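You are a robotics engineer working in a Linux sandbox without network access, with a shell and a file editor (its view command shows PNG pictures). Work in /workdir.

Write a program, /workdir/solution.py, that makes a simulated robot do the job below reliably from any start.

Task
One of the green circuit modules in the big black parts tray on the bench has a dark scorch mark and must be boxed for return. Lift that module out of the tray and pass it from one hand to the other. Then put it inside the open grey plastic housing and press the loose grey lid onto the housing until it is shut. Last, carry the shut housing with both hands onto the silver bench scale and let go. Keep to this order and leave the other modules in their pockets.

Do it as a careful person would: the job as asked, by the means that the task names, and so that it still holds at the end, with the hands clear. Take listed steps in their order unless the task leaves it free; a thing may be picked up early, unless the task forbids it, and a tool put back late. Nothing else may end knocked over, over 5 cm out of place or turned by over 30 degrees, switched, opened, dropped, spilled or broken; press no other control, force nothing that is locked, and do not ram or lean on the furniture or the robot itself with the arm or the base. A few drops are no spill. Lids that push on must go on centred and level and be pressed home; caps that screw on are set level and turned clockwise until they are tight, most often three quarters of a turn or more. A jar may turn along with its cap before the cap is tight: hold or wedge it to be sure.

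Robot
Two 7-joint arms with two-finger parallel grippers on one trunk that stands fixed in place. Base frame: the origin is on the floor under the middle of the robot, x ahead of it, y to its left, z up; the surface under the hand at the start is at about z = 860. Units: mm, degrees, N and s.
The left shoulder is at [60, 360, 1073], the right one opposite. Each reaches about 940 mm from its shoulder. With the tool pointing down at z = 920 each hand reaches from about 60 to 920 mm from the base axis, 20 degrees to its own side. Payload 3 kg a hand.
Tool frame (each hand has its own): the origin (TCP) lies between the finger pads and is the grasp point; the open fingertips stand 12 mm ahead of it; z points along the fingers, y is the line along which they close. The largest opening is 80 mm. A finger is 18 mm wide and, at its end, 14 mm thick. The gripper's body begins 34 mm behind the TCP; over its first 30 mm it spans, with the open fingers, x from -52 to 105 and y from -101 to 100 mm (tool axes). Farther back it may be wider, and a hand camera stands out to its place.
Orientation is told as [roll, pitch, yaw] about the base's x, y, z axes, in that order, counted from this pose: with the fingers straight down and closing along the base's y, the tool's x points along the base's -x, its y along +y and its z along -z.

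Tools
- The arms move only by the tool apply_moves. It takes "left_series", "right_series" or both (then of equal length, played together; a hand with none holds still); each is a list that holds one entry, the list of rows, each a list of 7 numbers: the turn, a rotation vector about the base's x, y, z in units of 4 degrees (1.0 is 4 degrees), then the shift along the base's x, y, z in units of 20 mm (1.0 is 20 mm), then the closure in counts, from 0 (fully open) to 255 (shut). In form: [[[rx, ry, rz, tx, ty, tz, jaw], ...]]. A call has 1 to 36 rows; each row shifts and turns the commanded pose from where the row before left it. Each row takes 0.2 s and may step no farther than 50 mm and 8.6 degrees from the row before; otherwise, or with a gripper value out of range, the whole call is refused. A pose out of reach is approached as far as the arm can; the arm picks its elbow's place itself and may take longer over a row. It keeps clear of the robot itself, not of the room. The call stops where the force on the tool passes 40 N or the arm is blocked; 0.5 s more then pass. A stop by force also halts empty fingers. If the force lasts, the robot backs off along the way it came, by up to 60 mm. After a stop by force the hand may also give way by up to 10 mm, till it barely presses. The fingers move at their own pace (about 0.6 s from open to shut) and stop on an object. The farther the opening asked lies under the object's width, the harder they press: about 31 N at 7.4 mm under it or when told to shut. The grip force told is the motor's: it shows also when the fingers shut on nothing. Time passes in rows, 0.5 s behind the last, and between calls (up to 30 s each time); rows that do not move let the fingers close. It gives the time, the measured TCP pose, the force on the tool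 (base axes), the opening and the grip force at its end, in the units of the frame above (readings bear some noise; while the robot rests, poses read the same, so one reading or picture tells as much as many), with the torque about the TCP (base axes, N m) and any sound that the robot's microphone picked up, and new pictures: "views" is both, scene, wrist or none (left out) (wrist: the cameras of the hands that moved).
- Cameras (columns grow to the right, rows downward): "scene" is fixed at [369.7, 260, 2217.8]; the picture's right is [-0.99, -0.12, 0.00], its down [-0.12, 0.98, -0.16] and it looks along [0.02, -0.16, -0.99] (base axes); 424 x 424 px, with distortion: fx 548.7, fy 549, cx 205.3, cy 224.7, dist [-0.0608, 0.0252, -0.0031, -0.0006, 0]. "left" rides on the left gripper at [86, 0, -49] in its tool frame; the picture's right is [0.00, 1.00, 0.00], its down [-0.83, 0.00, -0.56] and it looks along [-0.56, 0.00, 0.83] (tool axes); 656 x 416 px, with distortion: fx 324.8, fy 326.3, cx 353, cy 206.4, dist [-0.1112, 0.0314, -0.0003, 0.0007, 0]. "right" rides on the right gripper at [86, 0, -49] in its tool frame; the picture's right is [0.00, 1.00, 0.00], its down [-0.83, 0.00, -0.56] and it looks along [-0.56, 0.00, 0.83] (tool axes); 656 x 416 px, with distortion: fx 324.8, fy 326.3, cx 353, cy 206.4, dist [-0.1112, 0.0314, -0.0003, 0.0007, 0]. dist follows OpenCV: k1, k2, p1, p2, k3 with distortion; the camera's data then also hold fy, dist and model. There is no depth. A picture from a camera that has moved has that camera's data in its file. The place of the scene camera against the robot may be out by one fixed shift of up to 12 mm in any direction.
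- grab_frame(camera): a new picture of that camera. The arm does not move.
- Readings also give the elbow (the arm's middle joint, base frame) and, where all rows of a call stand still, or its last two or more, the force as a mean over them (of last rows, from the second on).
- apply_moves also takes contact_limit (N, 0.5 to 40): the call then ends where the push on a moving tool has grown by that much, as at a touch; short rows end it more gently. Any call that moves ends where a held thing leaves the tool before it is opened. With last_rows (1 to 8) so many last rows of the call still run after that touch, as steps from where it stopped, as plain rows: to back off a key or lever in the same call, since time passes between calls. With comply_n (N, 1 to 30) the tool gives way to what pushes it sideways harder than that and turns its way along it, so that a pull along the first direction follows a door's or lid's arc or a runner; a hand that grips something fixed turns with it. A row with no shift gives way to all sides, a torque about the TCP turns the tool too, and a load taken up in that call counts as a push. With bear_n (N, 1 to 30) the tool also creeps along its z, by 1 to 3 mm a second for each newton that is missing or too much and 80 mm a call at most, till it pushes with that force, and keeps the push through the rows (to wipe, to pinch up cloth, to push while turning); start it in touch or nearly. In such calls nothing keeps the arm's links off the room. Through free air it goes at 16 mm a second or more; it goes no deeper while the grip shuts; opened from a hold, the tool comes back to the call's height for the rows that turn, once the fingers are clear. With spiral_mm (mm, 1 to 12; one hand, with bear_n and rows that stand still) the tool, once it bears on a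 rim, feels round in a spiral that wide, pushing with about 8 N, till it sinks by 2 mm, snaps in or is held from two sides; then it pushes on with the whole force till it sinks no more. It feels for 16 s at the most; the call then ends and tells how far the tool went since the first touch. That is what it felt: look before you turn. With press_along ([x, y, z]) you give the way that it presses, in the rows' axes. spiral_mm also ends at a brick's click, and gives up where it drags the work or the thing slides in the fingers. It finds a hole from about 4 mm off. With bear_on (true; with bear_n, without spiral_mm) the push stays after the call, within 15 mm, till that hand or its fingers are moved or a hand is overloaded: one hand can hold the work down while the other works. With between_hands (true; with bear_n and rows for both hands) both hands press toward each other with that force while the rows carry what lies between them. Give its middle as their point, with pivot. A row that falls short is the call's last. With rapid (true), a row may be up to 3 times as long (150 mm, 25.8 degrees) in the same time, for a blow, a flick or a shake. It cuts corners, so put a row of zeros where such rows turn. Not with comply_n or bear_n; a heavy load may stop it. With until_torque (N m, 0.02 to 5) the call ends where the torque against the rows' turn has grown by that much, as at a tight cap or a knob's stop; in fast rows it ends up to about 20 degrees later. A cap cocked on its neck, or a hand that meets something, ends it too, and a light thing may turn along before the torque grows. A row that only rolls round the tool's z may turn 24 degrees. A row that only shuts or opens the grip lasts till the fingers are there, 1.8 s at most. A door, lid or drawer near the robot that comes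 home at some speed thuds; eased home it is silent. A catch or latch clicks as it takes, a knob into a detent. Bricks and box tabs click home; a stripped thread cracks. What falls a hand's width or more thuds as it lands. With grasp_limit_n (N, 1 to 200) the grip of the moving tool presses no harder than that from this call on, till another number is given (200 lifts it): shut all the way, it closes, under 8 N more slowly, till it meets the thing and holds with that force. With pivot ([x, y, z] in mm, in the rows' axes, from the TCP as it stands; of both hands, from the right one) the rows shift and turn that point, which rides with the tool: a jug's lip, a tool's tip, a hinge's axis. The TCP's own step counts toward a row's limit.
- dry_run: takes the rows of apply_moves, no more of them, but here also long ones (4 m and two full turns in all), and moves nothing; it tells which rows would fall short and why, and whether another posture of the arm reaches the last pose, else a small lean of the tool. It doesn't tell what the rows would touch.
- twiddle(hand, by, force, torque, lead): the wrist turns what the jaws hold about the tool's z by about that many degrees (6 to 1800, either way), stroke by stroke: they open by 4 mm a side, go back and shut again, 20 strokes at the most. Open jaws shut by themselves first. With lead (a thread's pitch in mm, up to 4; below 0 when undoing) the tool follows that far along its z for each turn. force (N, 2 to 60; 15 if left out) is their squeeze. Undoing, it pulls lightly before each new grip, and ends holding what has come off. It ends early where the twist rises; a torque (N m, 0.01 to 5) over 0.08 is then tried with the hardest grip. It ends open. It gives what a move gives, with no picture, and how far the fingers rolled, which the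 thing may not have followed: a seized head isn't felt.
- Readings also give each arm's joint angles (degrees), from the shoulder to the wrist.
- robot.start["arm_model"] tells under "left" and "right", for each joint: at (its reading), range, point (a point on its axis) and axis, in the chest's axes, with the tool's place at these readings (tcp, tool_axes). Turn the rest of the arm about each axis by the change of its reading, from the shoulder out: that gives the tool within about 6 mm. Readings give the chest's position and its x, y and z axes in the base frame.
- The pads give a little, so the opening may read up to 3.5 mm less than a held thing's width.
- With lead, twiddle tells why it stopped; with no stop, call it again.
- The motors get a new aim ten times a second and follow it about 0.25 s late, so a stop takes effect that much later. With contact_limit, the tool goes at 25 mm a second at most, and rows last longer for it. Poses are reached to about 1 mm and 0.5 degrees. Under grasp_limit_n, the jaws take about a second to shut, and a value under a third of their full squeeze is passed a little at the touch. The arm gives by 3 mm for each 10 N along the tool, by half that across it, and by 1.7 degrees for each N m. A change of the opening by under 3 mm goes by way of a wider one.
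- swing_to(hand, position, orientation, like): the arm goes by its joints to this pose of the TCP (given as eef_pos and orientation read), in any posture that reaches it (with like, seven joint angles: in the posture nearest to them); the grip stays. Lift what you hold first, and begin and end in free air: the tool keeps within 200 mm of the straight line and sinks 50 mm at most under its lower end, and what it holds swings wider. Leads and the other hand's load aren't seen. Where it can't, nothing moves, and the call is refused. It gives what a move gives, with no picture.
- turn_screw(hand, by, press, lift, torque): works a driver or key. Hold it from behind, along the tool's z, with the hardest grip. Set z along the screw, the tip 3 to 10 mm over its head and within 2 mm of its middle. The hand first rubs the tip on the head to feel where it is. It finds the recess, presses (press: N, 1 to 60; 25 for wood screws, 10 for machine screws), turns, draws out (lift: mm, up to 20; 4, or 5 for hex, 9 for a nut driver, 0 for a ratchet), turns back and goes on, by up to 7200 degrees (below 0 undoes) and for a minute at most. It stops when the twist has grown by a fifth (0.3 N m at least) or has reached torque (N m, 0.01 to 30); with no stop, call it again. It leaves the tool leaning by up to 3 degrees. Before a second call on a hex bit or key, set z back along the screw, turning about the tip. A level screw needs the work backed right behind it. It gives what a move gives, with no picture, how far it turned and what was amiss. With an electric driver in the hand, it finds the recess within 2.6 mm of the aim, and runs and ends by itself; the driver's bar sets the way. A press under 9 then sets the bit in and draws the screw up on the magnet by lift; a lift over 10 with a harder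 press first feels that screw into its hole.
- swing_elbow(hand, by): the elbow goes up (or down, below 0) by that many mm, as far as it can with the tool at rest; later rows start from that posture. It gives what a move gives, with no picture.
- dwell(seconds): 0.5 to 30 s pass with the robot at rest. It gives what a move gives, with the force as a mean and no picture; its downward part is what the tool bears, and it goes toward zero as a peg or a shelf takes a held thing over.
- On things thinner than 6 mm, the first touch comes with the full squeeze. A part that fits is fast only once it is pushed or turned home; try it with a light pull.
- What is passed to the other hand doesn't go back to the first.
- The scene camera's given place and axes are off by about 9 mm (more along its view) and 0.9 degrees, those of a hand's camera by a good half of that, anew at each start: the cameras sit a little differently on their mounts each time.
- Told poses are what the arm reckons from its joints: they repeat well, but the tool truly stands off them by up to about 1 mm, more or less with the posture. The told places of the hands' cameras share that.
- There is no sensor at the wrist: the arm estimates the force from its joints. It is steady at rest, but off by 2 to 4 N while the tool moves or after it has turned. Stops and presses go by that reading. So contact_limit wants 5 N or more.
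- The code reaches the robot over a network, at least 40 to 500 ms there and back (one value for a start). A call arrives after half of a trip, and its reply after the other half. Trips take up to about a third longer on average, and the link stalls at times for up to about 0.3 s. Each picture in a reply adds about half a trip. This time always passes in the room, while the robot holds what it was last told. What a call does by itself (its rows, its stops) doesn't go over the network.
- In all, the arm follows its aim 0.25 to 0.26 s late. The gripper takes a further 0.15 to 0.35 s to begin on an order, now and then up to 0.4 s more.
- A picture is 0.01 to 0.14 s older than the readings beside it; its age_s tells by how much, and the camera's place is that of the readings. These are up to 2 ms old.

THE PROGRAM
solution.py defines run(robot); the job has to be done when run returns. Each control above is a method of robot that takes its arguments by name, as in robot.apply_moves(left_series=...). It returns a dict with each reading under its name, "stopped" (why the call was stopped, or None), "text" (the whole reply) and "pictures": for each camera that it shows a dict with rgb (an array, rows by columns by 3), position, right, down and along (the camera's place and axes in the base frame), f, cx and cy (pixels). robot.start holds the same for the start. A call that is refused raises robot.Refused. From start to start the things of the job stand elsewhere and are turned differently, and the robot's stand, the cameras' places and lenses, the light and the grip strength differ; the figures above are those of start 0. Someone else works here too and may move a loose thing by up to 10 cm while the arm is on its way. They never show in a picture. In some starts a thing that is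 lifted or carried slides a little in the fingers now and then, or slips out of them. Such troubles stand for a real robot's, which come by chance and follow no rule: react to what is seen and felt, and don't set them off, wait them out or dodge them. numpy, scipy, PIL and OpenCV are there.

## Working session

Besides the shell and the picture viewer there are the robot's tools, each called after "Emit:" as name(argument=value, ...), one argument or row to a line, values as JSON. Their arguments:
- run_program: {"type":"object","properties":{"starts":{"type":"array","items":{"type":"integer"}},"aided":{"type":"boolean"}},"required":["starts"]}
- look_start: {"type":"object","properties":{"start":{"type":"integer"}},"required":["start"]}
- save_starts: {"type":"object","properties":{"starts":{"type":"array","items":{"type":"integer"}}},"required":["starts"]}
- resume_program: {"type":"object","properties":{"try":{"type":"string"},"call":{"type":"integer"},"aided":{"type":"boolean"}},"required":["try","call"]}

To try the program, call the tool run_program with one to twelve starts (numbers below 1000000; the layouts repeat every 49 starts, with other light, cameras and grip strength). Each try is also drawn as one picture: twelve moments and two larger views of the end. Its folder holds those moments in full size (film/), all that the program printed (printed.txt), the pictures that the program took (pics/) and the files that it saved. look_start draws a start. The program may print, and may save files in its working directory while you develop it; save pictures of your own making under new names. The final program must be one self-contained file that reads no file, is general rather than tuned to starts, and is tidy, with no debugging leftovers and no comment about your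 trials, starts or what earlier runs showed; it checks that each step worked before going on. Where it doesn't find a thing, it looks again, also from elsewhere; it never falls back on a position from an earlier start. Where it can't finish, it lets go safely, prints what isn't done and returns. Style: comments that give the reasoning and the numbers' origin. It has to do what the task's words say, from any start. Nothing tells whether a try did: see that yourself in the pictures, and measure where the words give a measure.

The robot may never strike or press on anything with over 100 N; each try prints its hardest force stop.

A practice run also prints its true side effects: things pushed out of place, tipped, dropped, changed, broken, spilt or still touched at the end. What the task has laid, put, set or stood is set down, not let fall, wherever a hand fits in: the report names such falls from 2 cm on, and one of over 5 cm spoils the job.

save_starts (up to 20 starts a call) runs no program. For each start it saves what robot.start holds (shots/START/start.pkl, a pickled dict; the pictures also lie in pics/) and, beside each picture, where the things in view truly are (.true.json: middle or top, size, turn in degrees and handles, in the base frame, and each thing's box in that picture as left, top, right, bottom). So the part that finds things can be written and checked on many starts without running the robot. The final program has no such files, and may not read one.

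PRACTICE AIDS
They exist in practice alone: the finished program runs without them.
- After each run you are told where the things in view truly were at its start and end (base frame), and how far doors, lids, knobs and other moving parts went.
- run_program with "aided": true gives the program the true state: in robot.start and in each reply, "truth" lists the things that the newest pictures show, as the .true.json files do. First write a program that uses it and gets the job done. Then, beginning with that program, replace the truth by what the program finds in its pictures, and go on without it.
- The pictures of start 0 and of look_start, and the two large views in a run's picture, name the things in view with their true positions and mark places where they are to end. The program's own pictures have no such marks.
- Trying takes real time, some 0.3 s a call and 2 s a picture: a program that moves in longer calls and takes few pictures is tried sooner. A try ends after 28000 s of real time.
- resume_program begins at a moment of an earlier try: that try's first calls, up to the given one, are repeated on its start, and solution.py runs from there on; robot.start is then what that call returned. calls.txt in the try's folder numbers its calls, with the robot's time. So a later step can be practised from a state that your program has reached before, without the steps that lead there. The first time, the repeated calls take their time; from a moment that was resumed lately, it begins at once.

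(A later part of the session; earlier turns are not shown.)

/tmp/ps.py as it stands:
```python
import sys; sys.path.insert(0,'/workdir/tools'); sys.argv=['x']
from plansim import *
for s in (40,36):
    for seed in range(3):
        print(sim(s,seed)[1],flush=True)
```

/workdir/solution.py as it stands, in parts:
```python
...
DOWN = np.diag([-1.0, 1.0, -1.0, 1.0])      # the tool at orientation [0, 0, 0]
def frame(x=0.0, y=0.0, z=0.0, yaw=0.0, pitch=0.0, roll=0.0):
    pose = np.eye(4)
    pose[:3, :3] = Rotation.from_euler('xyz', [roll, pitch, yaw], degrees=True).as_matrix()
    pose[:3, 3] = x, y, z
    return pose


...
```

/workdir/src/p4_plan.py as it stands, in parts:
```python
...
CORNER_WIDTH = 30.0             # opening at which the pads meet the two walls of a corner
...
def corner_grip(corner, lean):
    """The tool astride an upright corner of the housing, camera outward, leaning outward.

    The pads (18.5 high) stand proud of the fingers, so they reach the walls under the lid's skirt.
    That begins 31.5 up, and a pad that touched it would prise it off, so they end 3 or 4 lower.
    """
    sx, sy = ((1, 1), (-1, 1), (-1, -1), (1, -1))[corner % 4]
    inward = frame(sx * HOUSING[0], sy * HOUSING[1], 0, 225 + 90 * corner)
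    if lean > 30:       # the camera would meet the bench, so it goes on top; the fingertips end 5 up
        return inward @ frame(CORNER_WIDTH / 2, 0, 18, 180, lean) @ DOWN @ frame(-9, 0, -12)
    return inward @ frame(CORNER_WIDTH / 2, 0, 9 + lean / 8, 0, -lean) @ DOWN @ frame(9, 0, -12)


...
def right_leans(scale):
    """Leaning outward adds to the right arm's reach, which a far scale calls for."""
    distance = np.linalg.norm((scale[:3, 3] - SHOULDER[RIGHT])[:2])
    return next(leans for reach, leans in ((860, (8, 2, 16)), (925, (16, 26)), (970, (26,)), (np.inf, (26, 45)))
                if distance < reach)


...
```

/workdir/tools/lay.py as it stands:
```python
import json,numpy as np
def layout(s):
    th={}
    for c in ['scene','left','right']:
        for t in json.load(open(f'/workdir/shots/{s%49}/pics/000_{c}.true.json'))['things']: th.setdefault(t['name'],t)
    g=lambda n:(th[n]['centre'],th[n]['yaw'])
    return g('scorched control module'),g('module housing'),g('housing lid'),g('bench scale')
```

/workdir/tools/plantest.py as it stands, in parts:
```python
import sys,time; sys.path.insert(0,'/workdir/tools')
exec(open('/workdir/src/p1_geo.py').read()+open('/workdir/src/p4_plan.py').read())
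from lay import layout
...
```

```bash
cd /workdir; for s in 383 432; do echo == $s; f=$(find runs/035_start$s -name log.txt); grep -n -i "carry\|PRINT" $f | cut -c1-330 | tail -32; done; ls runs/035_start383 runs/035_start383/film
```

```text
== 383
149:117 t308 weigh.carry_over.jaws 6 l [545, 587, 1088] F[0, 2, 1] w54.1 J[-41, 19, 24, 90, -17, 105, -15] r [420, -500, 1112] F[1, 0, -3] w54.5 J[2, -32, -20, 142, -11, 69, -12]  
150:118 t310 weigh.carry_over.travel.park.move 5 l [420, 530, 1112] F[0, -2, -4] w54.1 J[-44, -29, 16, 140, 8, 68, -33]  
151:119 t318 weigh.carry_over.travel.move 35 r [318, 62, 994] F[0, -1, 2] w54.5 J[34, -10, 24, 148, -82, 21, -69]  
152:120 t324 weigh.carry_over.move 28 l [461, 141, 971] F[4, -5, 0] w54.1 J[3, -5, 24, 139, 10, 52, -137]  
153:121 PIC left weigh.carry_over  
154:122 PIC right weigh.carry_over  
156:123 t328 weigh.carry_over.move 9 l [439, 132, 930] F[3, -6, 3] w54.1 J[4, -3, 25, 144, 11, 44, -136] r [300, 54, 929] F[0, -1, 2] w54.5 J[34, -2, 27, 148, -99, 26, -50]  
157:124 t333 weigh.carry_over.feel 21 l [439, 132, 880] F[0, 1, -2] w54.1 J[4, 5, 25, 145, 8, 36, -134] r [300, 55, 880] F[0, 1, 2] w54.5 J[35, 7, 27, 146, -109, 31, -40]  
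158:125 t338 weigh.carry_over.jaws 6 l [441, 134, 880] F[6, 5, -2] w28.1 J[4, 5, 25, 145, 7, 36, -134] r [297, 54, 879] F[-8, -5, 1] w18.8 J[35, 7, 28, 147, -110, 31, -39]  
159:126 t340 weigh.carry_over.bear 6 l [441, 135, 924] F[9, 6, -4] w27.7 J[4, -2, 25, 144, 10, 43, -136] r [296, 54, 924] F[-9, -6, -2] w17.8 J[34, -1, 27, 148, -100, 26, -49]  
160:127 t348 weigh.carry_over.bear 36 l [456, 419, 925] F[6, 13, -3] w27.1 J[-13, -8, 4, 151, 7, 43, -148] r [359, 283, 924] F[-9, -12, -1] w14.9 J[38, 34, 27, 106, -100, 19, -81]  
161:128 t354 weigh.carry_over.bear 28 l [461, 632, 926] F[3, 19, -4] w26.4 J[-25, 5, -10, 135, 6, 47, -152] r [418, 471, 924] F[-6, -17, -2] w14.5 J[45, 75, 44, 48, -64, 27, -155]  
162:129 PIC left weigh.carry_over.scale_is_under  | module ([444.0, 559.0, 924.0], -156.0, 0) | housing ([441.0, 557.0, 924.0], -156.0, 0) | lid ([441.0, 557.0, 941.0], -156.0, 0) 
163:130 PIC right weigh.carry_over.scale_is_under  
165:131 t358 weigh.carry_over.bear 9 l [461, 633, 899] F[3, 17, -5] w26.4 J[-25, 8, -10, 136, 8, 43, -153] r [418, 471, 897] F[-5, -14, 0] w14.5 J[46, 78, 43, 46, -64, 25, -155]  
166:132 t360 weigh.carry_over.jaws 6 l [460, 627, 898] F[0, 2, -1] w54.5 J[-25, 8, -10, 136, 8, 44, -154] r [418, 474, 897] F[0, 0, -1] w53.5 J[47, 79, 43, 44, -64, 25, -156]  
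167:133 t363 weigh.carry_over.move 8 l [460, 627, 958] F[-1, 2, -2] w54.5 J[-25, 1, -10, 134, 6, 52, -151] r [418, 473, 957] F[-1, 0, -1] w53.5 J[45, 72, 44, 49, -62, 28, -156]  
168:134 t371 weigh.carry_over.move 36 l [426, 546, 1095] F[-4, 7, -3] w54.5 J[-36, -25, 8, 140, 5, 66, -48] r [419, -353, 1097] F[0, 0, -3] w53.5 J[-135, 49, 140, 149, -25, 69, -14]  
169:135 t373 weigh.carry_over.move 6 l [419, 531, 1111] F[-5, 7, -5] w54.5 J[-38, -29, 12, 141, 6, 68, -30] r [418, -498, 1113] F[-1, 1, -4] w53.5 J[-141, 50, 132, 140, -35, 80, 10]  
== 432
78:PRINT Setback: a move was stopped (stopped in row 7 (left hand): the held thing left the tool; the commanded pose is now the measured one)
182:144 t372 weigh.carry_over.jaws 6 l [547, 584, 1090] F[-1, 0, 0] w53.9 J[-42, 20, 26, 89, -17, 106, -14] r [420, -500, 1112] F[2, 1, -2] w54.2 J[-9, -31, -10, 142, -6, 68, -16]  
183:145 t373 weigh.carry_over.travel.park.move 5 l [420, 530, 1112] F[0, 0, 0] w53.9 J[-45, -30, 18, 140, 9, 68, -33]  
184:146 t381 weigh.carry_over.travel.move 35 r [314, 65, 995] F[-2, 0, 2] w54.2 J[6, -15, 52, 149, -73, 15, -73]  
185:147 t387 weigh.carry_over.move 28 l [460, 143, 972] F[0, -2, 6] w53.9 J[1, -6, 26, 139, 11, 52, -138]  
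186:148 PIC left weigh.carry_over  
187:149 PIC right weigh.carry_over  
189:150 t390 weigh.carry_over.move 9 l [437, 134, 930] F[0, -1, 6] w53.9 J[2, -3, 27, 144, 11, 45, -137] r [299, 57, 929] F[-2, 0, 3] w54.2 J[2, -2, 60, 148, -97, 25, -50]  
190:151 t395 weigh.carry_over.feel 21 l [438, 134, 879] F[-1, 0, 0] w53.9 J[2, 5, 27, 146, 7, 35, -134] r [298, 56, 879] F[0, -1, -1] w54.2 J[2, 13, 61, 147, -110, 39, -43]  
191:152 t400 weigh.carry_over.jaws 6 l [440, 136, 880] F[7, 4, 0] w26.4 J[2, 4, 27, 146, 7, 35, -134] r [295, 55, 879] F[-8, -2, -1] w15.2 J[2, 13, 61, 147, -110, 39, -43]  
192:153 t401 weigh.carry_over.bear 6 l [441, 136, 925] F[11, 6, -2] w26.0 J[2, -2, 27, 145, 10, 42, -136] r [295, 55, 923] F[-9, -6, -2] w14.9 J[0, -2, 63, 148, -99, 26, -49]  
193:154 t410 weigh.carry_over.bear 36 l [457, 419, 925] F[8, 10, -4] w25.4 J[-15, -8, 5, 151, 8, 43, -148] r [358, 282, 923] F[-8, -13, -2] w12.4 J[18, 44, 52, 108, -108, 34, -86]  
194:155 t416 weigh.carry_over.bear 28 l [463, 632, 925] F[5, 16, -3] w24.5 J[-27, 5, -8, 135, 7, 46, -152] r [418, 468, 923] F[-4, -18, -2] w9.9 J[40, 80, 58, 49, -81, 31, -151]  
195:156 PIC left weigh.carry_over.scale_is_under  | module ([443.0, 559.0, 924.0], -155.0, 1) | housing ([443.0, 556.0, 924.0], -156.0, 1) | lid ([443.0, 556.0, 941.0], -156.0, 1) 
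196:157 PIC right weigh.carry_over.scale_is_under  
198:158 t419 weigh.carry_over.bear 9 l [462, 633, 899] F[6, 17, -2] w24.5 J[-27, 8, -8, 136, 8, 42, -153] r [418, 469, 897] F[-4, -18, 0] w9.6 J[42, 83, 56, 46, -81, 30, -151]  
199:159 t421 weigh.carry_over.jaws 6 l [462, 626, 897] F[1, 0, 0] w53.6 J[-27, 8, -8, 136, 8, 43, -154] r [418, 472, 897] F[1, -1, -2] w53.9 J[43, 83, 56, 45, -81, 30, -153]  
200:160 t423 weigh.carry_over.move 8 l [462, 626, 958] F[0, 0, 0] w53.6 J[-27, 1, -8, 134, 6, 51, -152] r [418, 472, 957] F[2, 0, -4] w53.9 J[40, 78, 60, 49, -82, 34, -152]  
201:161 t431 weigh.carry_over.move 36 l [428, 544, 1094] F[0, 2, -5] w53.6 J[-38, -25, 10, 140, 6, 66, -48] r [420, -354, 1098] F[5, 2, -4] w53.9 J[-123, 58, 132, 148, -36, 76, -4]  
202:162 t433 weigh.carry_over.move 6 l [421, 530, 1110] F[0, 1, -5] w53.6 J[-40, -29, 13, 141, 7, 68, -31] r [421, -500, 1113] F[4, 0, -5] w53.9 J[-138, 51, 130, 139, -37, 82, 12]  
runs/035_start383:
c003.pkl
c003.png
c005.pkl
c005.png
c007.pkl
c007.png
c009.pkl
c009.png
c011.pkl
c011.png
c013.pkl
c013.png
c015.pkl
c015.png
c017.pkl
c017.png
c020.pkl
c020.png
c022.pkl
c022.png
c024.pkl
c024.png
c026.pkl
c026.png
c028.pkl
c028.png
c030.pkl
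c030.png
c033.pkl
c033.png
c036.pkl
c036.png
c038.pkl
c038.png
c041.pkl
c041.png
c043.pkl
c043.png
c045.pkl
c045.png
c048.pkl
c048.png
c051.pkl
c051.png
c053.pkl
c053.png
c056.pkl
c056.png
c064.pkl
c064.png
c066.pkl
c066.png
c073.pkl
c073.png
c074.pkl
c074.png
c077.pkl
c077.png
c081.pkl
c081.png
c083.pkl
c083.png
c085.pkl
c085.png
c087.pkl
c087.png
c089.pkl
c089.png
c092.pkl
c092.png
c098.pkl
c098.png
c099.pkl
c099.png
c114.pkl
c114.png
c116.pkl
c116.png
c121.pkl
c121.png
c122.pkl
c122.png
c129.pkl
c129.png
c130.pkl
c130.png
c139.pkl
c139.png
c140.pkl
c140.png
calls.txt
film
film.png
log.txt
pics
printed.txt
solution.py
state045.pkl

runs/035_start383/film:
00_0s.png
01_21s.png
02_59s.png
03_102s.png
04_121s.png
05_143s.png
06_161s.png
07_196s.png
08_235s.png
09_278s.png
10_338s.png
11_384s.png
```

View /workdir/runs/035_start383/film.png

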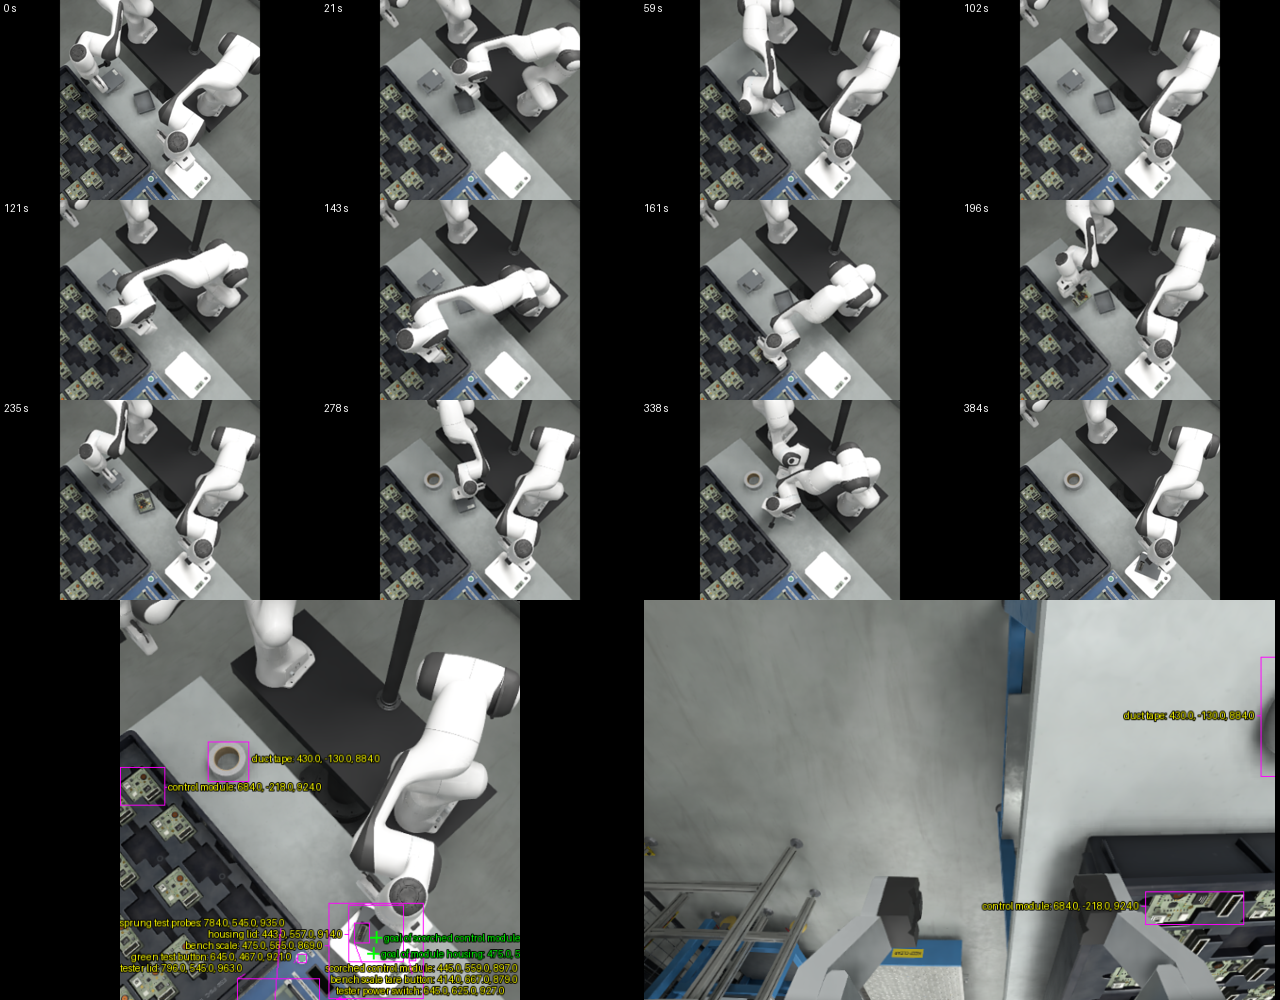

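```bash
cd /workdir && for f in runs/027_*/log.txt runs/018_*/log.txt runs/017_*/log.txt runs/014_start40/log.txt runs/014_start36/log.txt runs/035_*/log.txt; do echo -n "$f: "; grep "carry_over.\(bear\|jaws\)" $f | grep -o " w[0-9.]*" | tr -d '\n'; echo; done | cut -c1-200; grep -n "def carry_over" -A78 src/p5_job.py
```

```text
runs/027_start180/log.txt:  w w54.1 w54.4 w w25.8 w23.5 w w25.5 w20.7 w w24.5 w20.1 w w24.5 w20.1 w w24.1 w20.1 w w54.1 w54.1
runs/027_start199/log.txt:  w w54.0 w54.4 w w25.2 w26.6 w w23.4 w25.2 w w22.3 w23.4 w w22.0 w23.4 w w54.0 w54.4
runs/027_start203/log.txt:  w w54.0 w54.2 w w26.8 w24.0 w w25.5 w23.0 w w24.2 w20.8 w w24.2 w20.5 w w24.0 w20.2 w w54.0 w54.2
runs/027_start229/log.txt:  w w53.9 w53.9 w w23.2 w19.5 w w23.2 w18.6 w w22.3 w16.7 w w22.0 w16.4 w w21.7 w16.1 w w53.9 w54.2
runs/027_start234/log.txt:  w w53.9 w54.2 w w23.2 w23.2 w w21.7 w22.3 w w18.0 w20.1 w w18.0 w19.8 w w17.7 w19.5 w w54.2 w54.2
runs/027_start235/log.txt:  w w54.0 w53.6 w w26.4 w24.4 w w25.8 w23.0 w w24.6 w21.8 w w24.4 w21.8 w w24.4 w21.6 w w54.2 w53.6
runs/027_start237/log.txt:  w w54.1 w53.8 w w24.6 w19.6 w w24.4 w18.6 w w22.5 w19.1 w w22.3 w18.4 w w22.3 w18.2 w w54.3 w54.3
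runs/027_start238/log.txt:  w w53.6 w54.0 w w27.2 w19.6 w w29.6 w16.8 w w28.8 w15.6 w w28.8 w14.0 w w28.8 w14.0 w w53.6 w54.0
runs/027_start239/log.txt:  w w54.0 w53.6 w w25.8 w19.0 w w25.5 w17.9 w w22.4 w16.3 w w22.4 w16.3 w w22.0 w16.3 w w54.3 w54.3
runs/027_start241/log.txt:  w w54.0 w54.0 w w25.8 w22.4 w w26.6 w20.1 w w24.7 w17.5 w w24.3 w17.5 w w24.3 w17.5 w w54.3 w54.3
runs/027_start242/log.txt:  w w53.6 w53.6 w w27.6 w26.0 w w26.0 w24.8 w w24.8 w22.8 w w24.8 w22.4 w w53.6 w54.4
runs/027_start244/log.txt:  w w53.6 w54.4 w w25.9 w23.7 w w25.2 w21.8 w w26.3 w17.8 w w25.5 w17.0 w w25.2 w17.0 w w54.0 w53.6
runs/018_start110/log.txt:  w w54.0 w54.0 w w24.8 w25.2 w w24.1 w22.9 w w21.5 w20.4 w w21.1 w20.0 w w54.0 w54.0
runs/018_start111/log.txt: 
runs/018_start112/log.txt:  w w54.0 w54.0 w w24.0 w24.5 w w23.0 w23.5 w w21.5 w21.8 w w21.5 w21.5 w w53.5 w53.5
runs/018_start113/log.txt: 
runs/018_start114/log.txt:  w w54.0 w53.7 w w25.4 w23.2 w w26.2 w20.5 w w24.6 w19.2 w w24.3 w18.9 w w54.3 w54.0
runs/018_start115/log.txt:  w w54.1 w53.7 w w25.7 w24.8 w w24.0 w24.0 w w22.3 w21.9 w w22.1 w21.9 w w54.1 w53.9
runs/018_start117/log.txt:  w w53.6 w53.9 w w20.8 w24.5 w w19.8 w23.6 w w17.4 w20.8 w w17.4 w20.8 w w54.2 w53.6
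runs/018_start120/log.txt:  w w54.0 w54.0 w w24.5 w24.5 w w23.4 w23.4 w w20.2 w21.6 w w19.8 w20.9 w w54.0 w54.0
runs/018_start121/log.txt:  w w54.0 w53.8 w w25.7 w23.1 w w24.3 w21.8 w w20.7 w19.1 w w20.0 w18.3 w w54.0 w54.3
runs/018_start123/log.txt:  w w53.6 w54.1 w w23.7 w20.0 w w23.0 w19.3 w w20.7 w17.5 w w20.7 w17.5 w w53.6 w54.5
runs/018_start124/log.txt:  w w54.0 w53.8 w w24.9 w24.4 w w24.4 w23.8 w w22.1 w21.6 w w21.8 w21.3 w w53.8 w54.3
runs/018_start125/log.txt:  w w53.9 w53.6 w w27.0 w27.6 w w25.1 w25.1 w w23.2 w22.9 w w22.6 w22.9 w w53.6 w53.9
runs/017_start0/log.txt:  w w54.1 w54.1 w w24.2 w25.8 w w23.4 w25.1 w w22.2 w23.7 w w22.1 w23.5 w w54.1 w54.6
runs/017_start24/log.txt:  w w54.0 w54.0 w w29.2 w22.4 w w28.8 w20.8 w w27.6 w19.6 w w27.6 w19.2 w w53.6 w54.4
runs/017_start4/log.txt:  w w53.6 w53.8 w w25.8 w23.2 w w24.4 w22.4 w w23.2 w20.4 w w23.0 w19.8 w w54.0 w54.0
runs/017_start47/log.txt:  w w54.0 w54.0 w w27.4 w22.1 w w26.9 w21.0 w w26.0 w19.3 w w23.0 w19.3 w w54.0 w54.3
runs/017_start51/log.txt:  w w53.7 w54.0 w w25.2 w23.6 w w23.0 w21.6 w w20.2 w19.6 w w19.8 w19.2 w w53.8 w54.2
runs/017_start52/log.txt:  w w54.0 w54.0 w w27.7 w24.1 w w26.9 w22.7 w w25.5 w21.0 w w25.2 w20.7 w w54.3 w53.5
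runs/017_start55/log.txt:  w w53.8 w54.1 w w22.5 w23.7 w w21.6 w23.0 w w19.6 w20.2 w w19.6 w20.0 w w54.5 w54.1
runs/017_start56/log.txt:  w w53.7 w53.7 w w24.8 w24.1 w w24.1 w21.8 w w22.8 w20.4 w w22.8 w20.1 w w53.7 w54.1
runs/017_start57/log.txt:  w w53.5 w54.0 w w24.1 w24.7 w w23.0 w23.8 w w20.4 w19.8 w w19.7 w18.5 w w53.8 w54.5
runs/017_start58/log.txt:  w w54.1 w53.6 w w24.4 w23.4 w w23.4 w22.4 w w21.8 w20.3 w w21.6 w20.0 w w53.8 w54.1
runs/017_start59/log.txt:  w w54.0 w54.0 w w25.5 w25.9 w w24.4 w24.6 w w22.7 w23.5 w w22.4 w23.3 w w54.5 w54.3
runs/017_start60/log.txt:  w w53.9 w53.9 w w23.6 w22.9 w w22.9 w22.3 w w21.4 w20.5 w w21.1 w20.1 w w54.2 w54.2
runs/014_start40/log.txt:  w w53.6 w53.6 w w24.5 w22.8 w w23.5 w20.9 w w22.6 w19.0 w w22.4 w18.5 w w54.2 w53.6
runs/014_start36/log.txt:  w w54.0 w53.8 w w25.4 w18.2 w w21.4 w17.3 w w19.2 w14.9 w w19.2 w14.9 w w53.8 w54.0
runs/035_start383/log.txt:  w w54.1 w54.5 w w28.1 w18.8 w w27.7 w17.8 w w27.1 w14.9 w w26.4 w14.5 w w26.4 w14.5 w w54.5 w53.5
runs/035_start432/log.txt:  w w53.9 w54.2 w w26.4 w15.2 w w26.0 w14.9 w w25.4 w12.4 w w24.5 w9.9 w w24.5 w9.6 w w53.6 w53.9
613:    def carry_over(self):
614-        housing, boxes = self.at['shut housing'], self.boxes('shut housing')
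615-        plan = (plan_carry(level(housing), self.at['scale'], boxes, ENOUGH)
616-                or plan_carry(level(housing), self.at['scale'], boxes, SCANT))
617-        if not plan:
618-            raise Setback('there is no way to carry the housing to the scale')
619-
620-        def tools(*poses):
621-            return {hand: [pose @ plan.grips[hand] for pose in poses] for hand in HANDS}
622-
623-        def bear(*poses, step):
624-            """Rows from the planned pose, not the measured one: the arms give under the squeeze."""
625-            return not self.arms.play(self.arms.rows(tools(*poses), step)) and all(self.corners_held())
626-
627-        def here():
628-            return level(self.arms.pose(RIGHT) @ inv(plan.grips[RIGHT]))
629-        self.aim = inv(self.at['scale']) @ plan.end
630-        open_wide = {hand: CORNER_WIDTH + 24 for hand in HANDS}
631-        self.arms.jaws(open_wide)
632-        self.park(RIGHT)        # the two arms will be close, so both set out from a good posture
633-        self.travel(RIGHT, up(housing, 95) @ plan.grips[RIGHT] @ frame(25))
634-        self.fly({LEFT: up(housing, 95) @ plan.grips[LEFT] @ frame(25)})
635-        housing = level(self.track('shut housing', [self.shot(hand) for hand in HANDS], NEAR))
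636-        self.arms.move(tools(up(housing, 50)), step=15)
637-        if self.arms.feel(tools(up(housing, 42), housing)) > 3:
638-            raise Setback('the fingers met something beside the housing')
639-        # The slanting walls wedge the hands apart. At 12 N the jaws hold ten times the weight.
640-        self.arms.jaws({hand: 0 for hand in HANDS}, squeeze=12)
641-        way = [up(housing, LIFT), *plan.way[1:]]
642-        if all(self.corners_held()) and self.arms.sound != 'pop' and bear(housing, way[0], step=8):
643-            if bear(*way, step=16) and self.scale_is_under(way[-1], HANDS) and self.arms.sound != 'pop':
644-                bear(way[-1], plan.end, step=3)
645-            elif all(self.corners_held()):      # back, to look for the scale or to see to the lid
646-                reached = np.argmin([apart(here(), pose)[0] for pose in way])
647-                if bear(here(), *way[reached::-1], step=16):
648-                    bear(way[0], housing, step=3)
649-        if any(self.corners_held()) and here()[2, 3] > BENCH + SCALE[2] + 5:    # stopped in mid-air
650-            self.arms.feel({hand: [up(self.arms.pose(hand), BENCH - here()[2, 3])] for hand in HANDS}, limit=8)
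651-        housing = here()
652-        self.at['shut housing'] = up(housing, min(0, BENCH + SCALE[2] - housing[2, 3]))
653-        if apart(housing, plan.end)[0] > 10:        # broken off, so it may have fallen
654-            self.lifted.add('shut housing')
655-        self.arms.jaws(open_wide)
656-        self.arms.move({hand: [up(self.arms.pose(hand), 60)] for hand in HANDS}, step=8)
657-        self.fly(PARK)
658-
659-    def is_on_scale(self):
660-        """Whether the housing stands flat on the plate, where it was meant to. Both are seen anew."""
661-        housing = (self.inspect if 'shut housing' in self.lifted else self.locate)(LEFT, 'shut housing')
662-        if housing[2, 3] < BENCH + SCALE[2] / 2 or not self.scale_is_under(housing, [LEFT]):
663-            self.locate(LEFT, 'scale')
664-        off = inv(self.at['scale'] @ self.aim) @ housing
665-        return np.hypot(*off[:2, 3]) < 14 and abs(off[2, 3]) < SCALE[2] / 3 and tilt_of(off) < 4
666-
667-    def keep_shut(self):
668-        """Presses the lid home again if it was heard to come open."""
669-        if self.arms.sound == 'pop':
670-            housing = self.locate(RIGHT, 'shut housing')
671-            self.at['lid'] = up(housing, SHUT)
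672-            self.press_lid(BENCH + SCALE[2] * (housing[2, 3] > BENCH + SCALE[2] / 2))
673-        if self.arms.sound == 'pop':
674-            raise Setback('the lid has come open')
675-
676-    def weigh(self):
677-        self.keep_shut()
678-        if not self.is_on_scale():
679-            if tilt_of(self.at['shut housing']) > 4:    # with a mere corner on the plate, it leans by 6
680-                self.shove(LEFT, 'shut housing')
681-                raise Setback('the housing was leaning on the scale')
682-            self.make_room()
683-            self.carry_over()
684-            self.keep_shut()
685-            if not self.is_on_scale():
686-                self.lifted.add('shut housing')
687-                raise Setback('the housing does not stand on the scale')
688-        self.fly(PARK)
689-
690-    # ------------------------------------------------------------ setbacks
691-
```

```bash
cd /workdir && python3 - <<'E'
p='src/p4_plan.py'; s=open(p).read()
a='''    """The tool astride an upright corner of the housing, camera outward, leaning outward.
'''
b='''    """The tool astride an upright corner of the housing, leaning outward by so many degrees.
'''
assert s.count(a)==1; s=s.replace(a,b)
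a='''    if lean > 30:       # the camera would meet the bench, so it goes on top; the fingertips end 5 up
        return inward @ frame(CORNER_WIDTH / 2, 0, 18, 180, lean) @ DOWN @ frame(-9, 0, -12)
    return inward @ frame(CORNER_WIDTH / 2, 0, 9 + lean / 8, 0, -lean) @ DOWN @ frame(9, 0, -12)
'''
b='''    if lean <= 30:      # camera outward, away from the other hand
        return inward @ frame(CORNER_WIDTH / 2, 0, 9 + lean / 8, 0, -lean) @ DOWN @ frame(9, 0, -12)
    # The camera would now meet the bench, so it goes on top; the fingertips end 5 over the bench.
    # The arm gives twice as much along the tool as across it, which 1.5 farther in makes up for.
    return inward @ frame(CORNER_WIDTH / 2 + 1.5, 0, 18, 180, lean) @ DOWN @ frame(-9, 0, -12)
'''
assert s.count(a)==1; s=s.replace(a,b)
a='''    return next(leans for reach, leans in ((860, (8, 2, 16)), (925, (16, 26)), (970, (26,)), (np.inf, (26, 45)))
                if distance < reach)
'''
b='''    choices = {860: (8, 2, 16), 925: (16, 26), 970: (26,), np.inf: (26, 45)}    # the arm reaches 940
    return next(leans for reach, leans in choices.items() if distance < reach)
'''
assert s.count(a)==1; s=s.replace(a,b)
open(p,'w').write(s)
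E
./build.sh; md5sum solution.py; OMP_NUM_THREADS=1 timeout 500 python3 /tmp/ps.py
```

```text
1732 ../solution.py
e7eefb33d92e4f4e65f0edc458f8bd8e  solution.py
40: leans [8, 45] off [36. 31.] room 27 t1
40: leans [8, 45] off [36. 31.] room 26 t1
40: leans [8, 45] off [36. 31.] room 29 t1
36: [module slide 36/20] leans [0, 26] off [-30.  20.] room 14 t1
36: [module slide 36/20] leans [8, 26] off [-30.  20.] room 14 t1
36: [module slide 36/20] leans [8, 26] off [-20.  30.] room 19 t1
```

```bash
cd /workdir && (for m in "1" "2 scale"; do OMP_NUM_THREADS=1 timeout 280 python3 tools/plansim.py $m v | grep -c . ; OMP_NUM_THREADS=1 timeout 200 python3 tools/plansim.py $m v | grep "FAIL\|, 45\]"; done)
```

```text
49
40: leans [8, 45] off [36. 31.] room 26 t1
49
40: (scale moved 96) FAIL carry NO CARRY t1
41: [module slide 0/10] (scale moved 99) leans [8, 45] off [-40.  27.] room 71 t1
```

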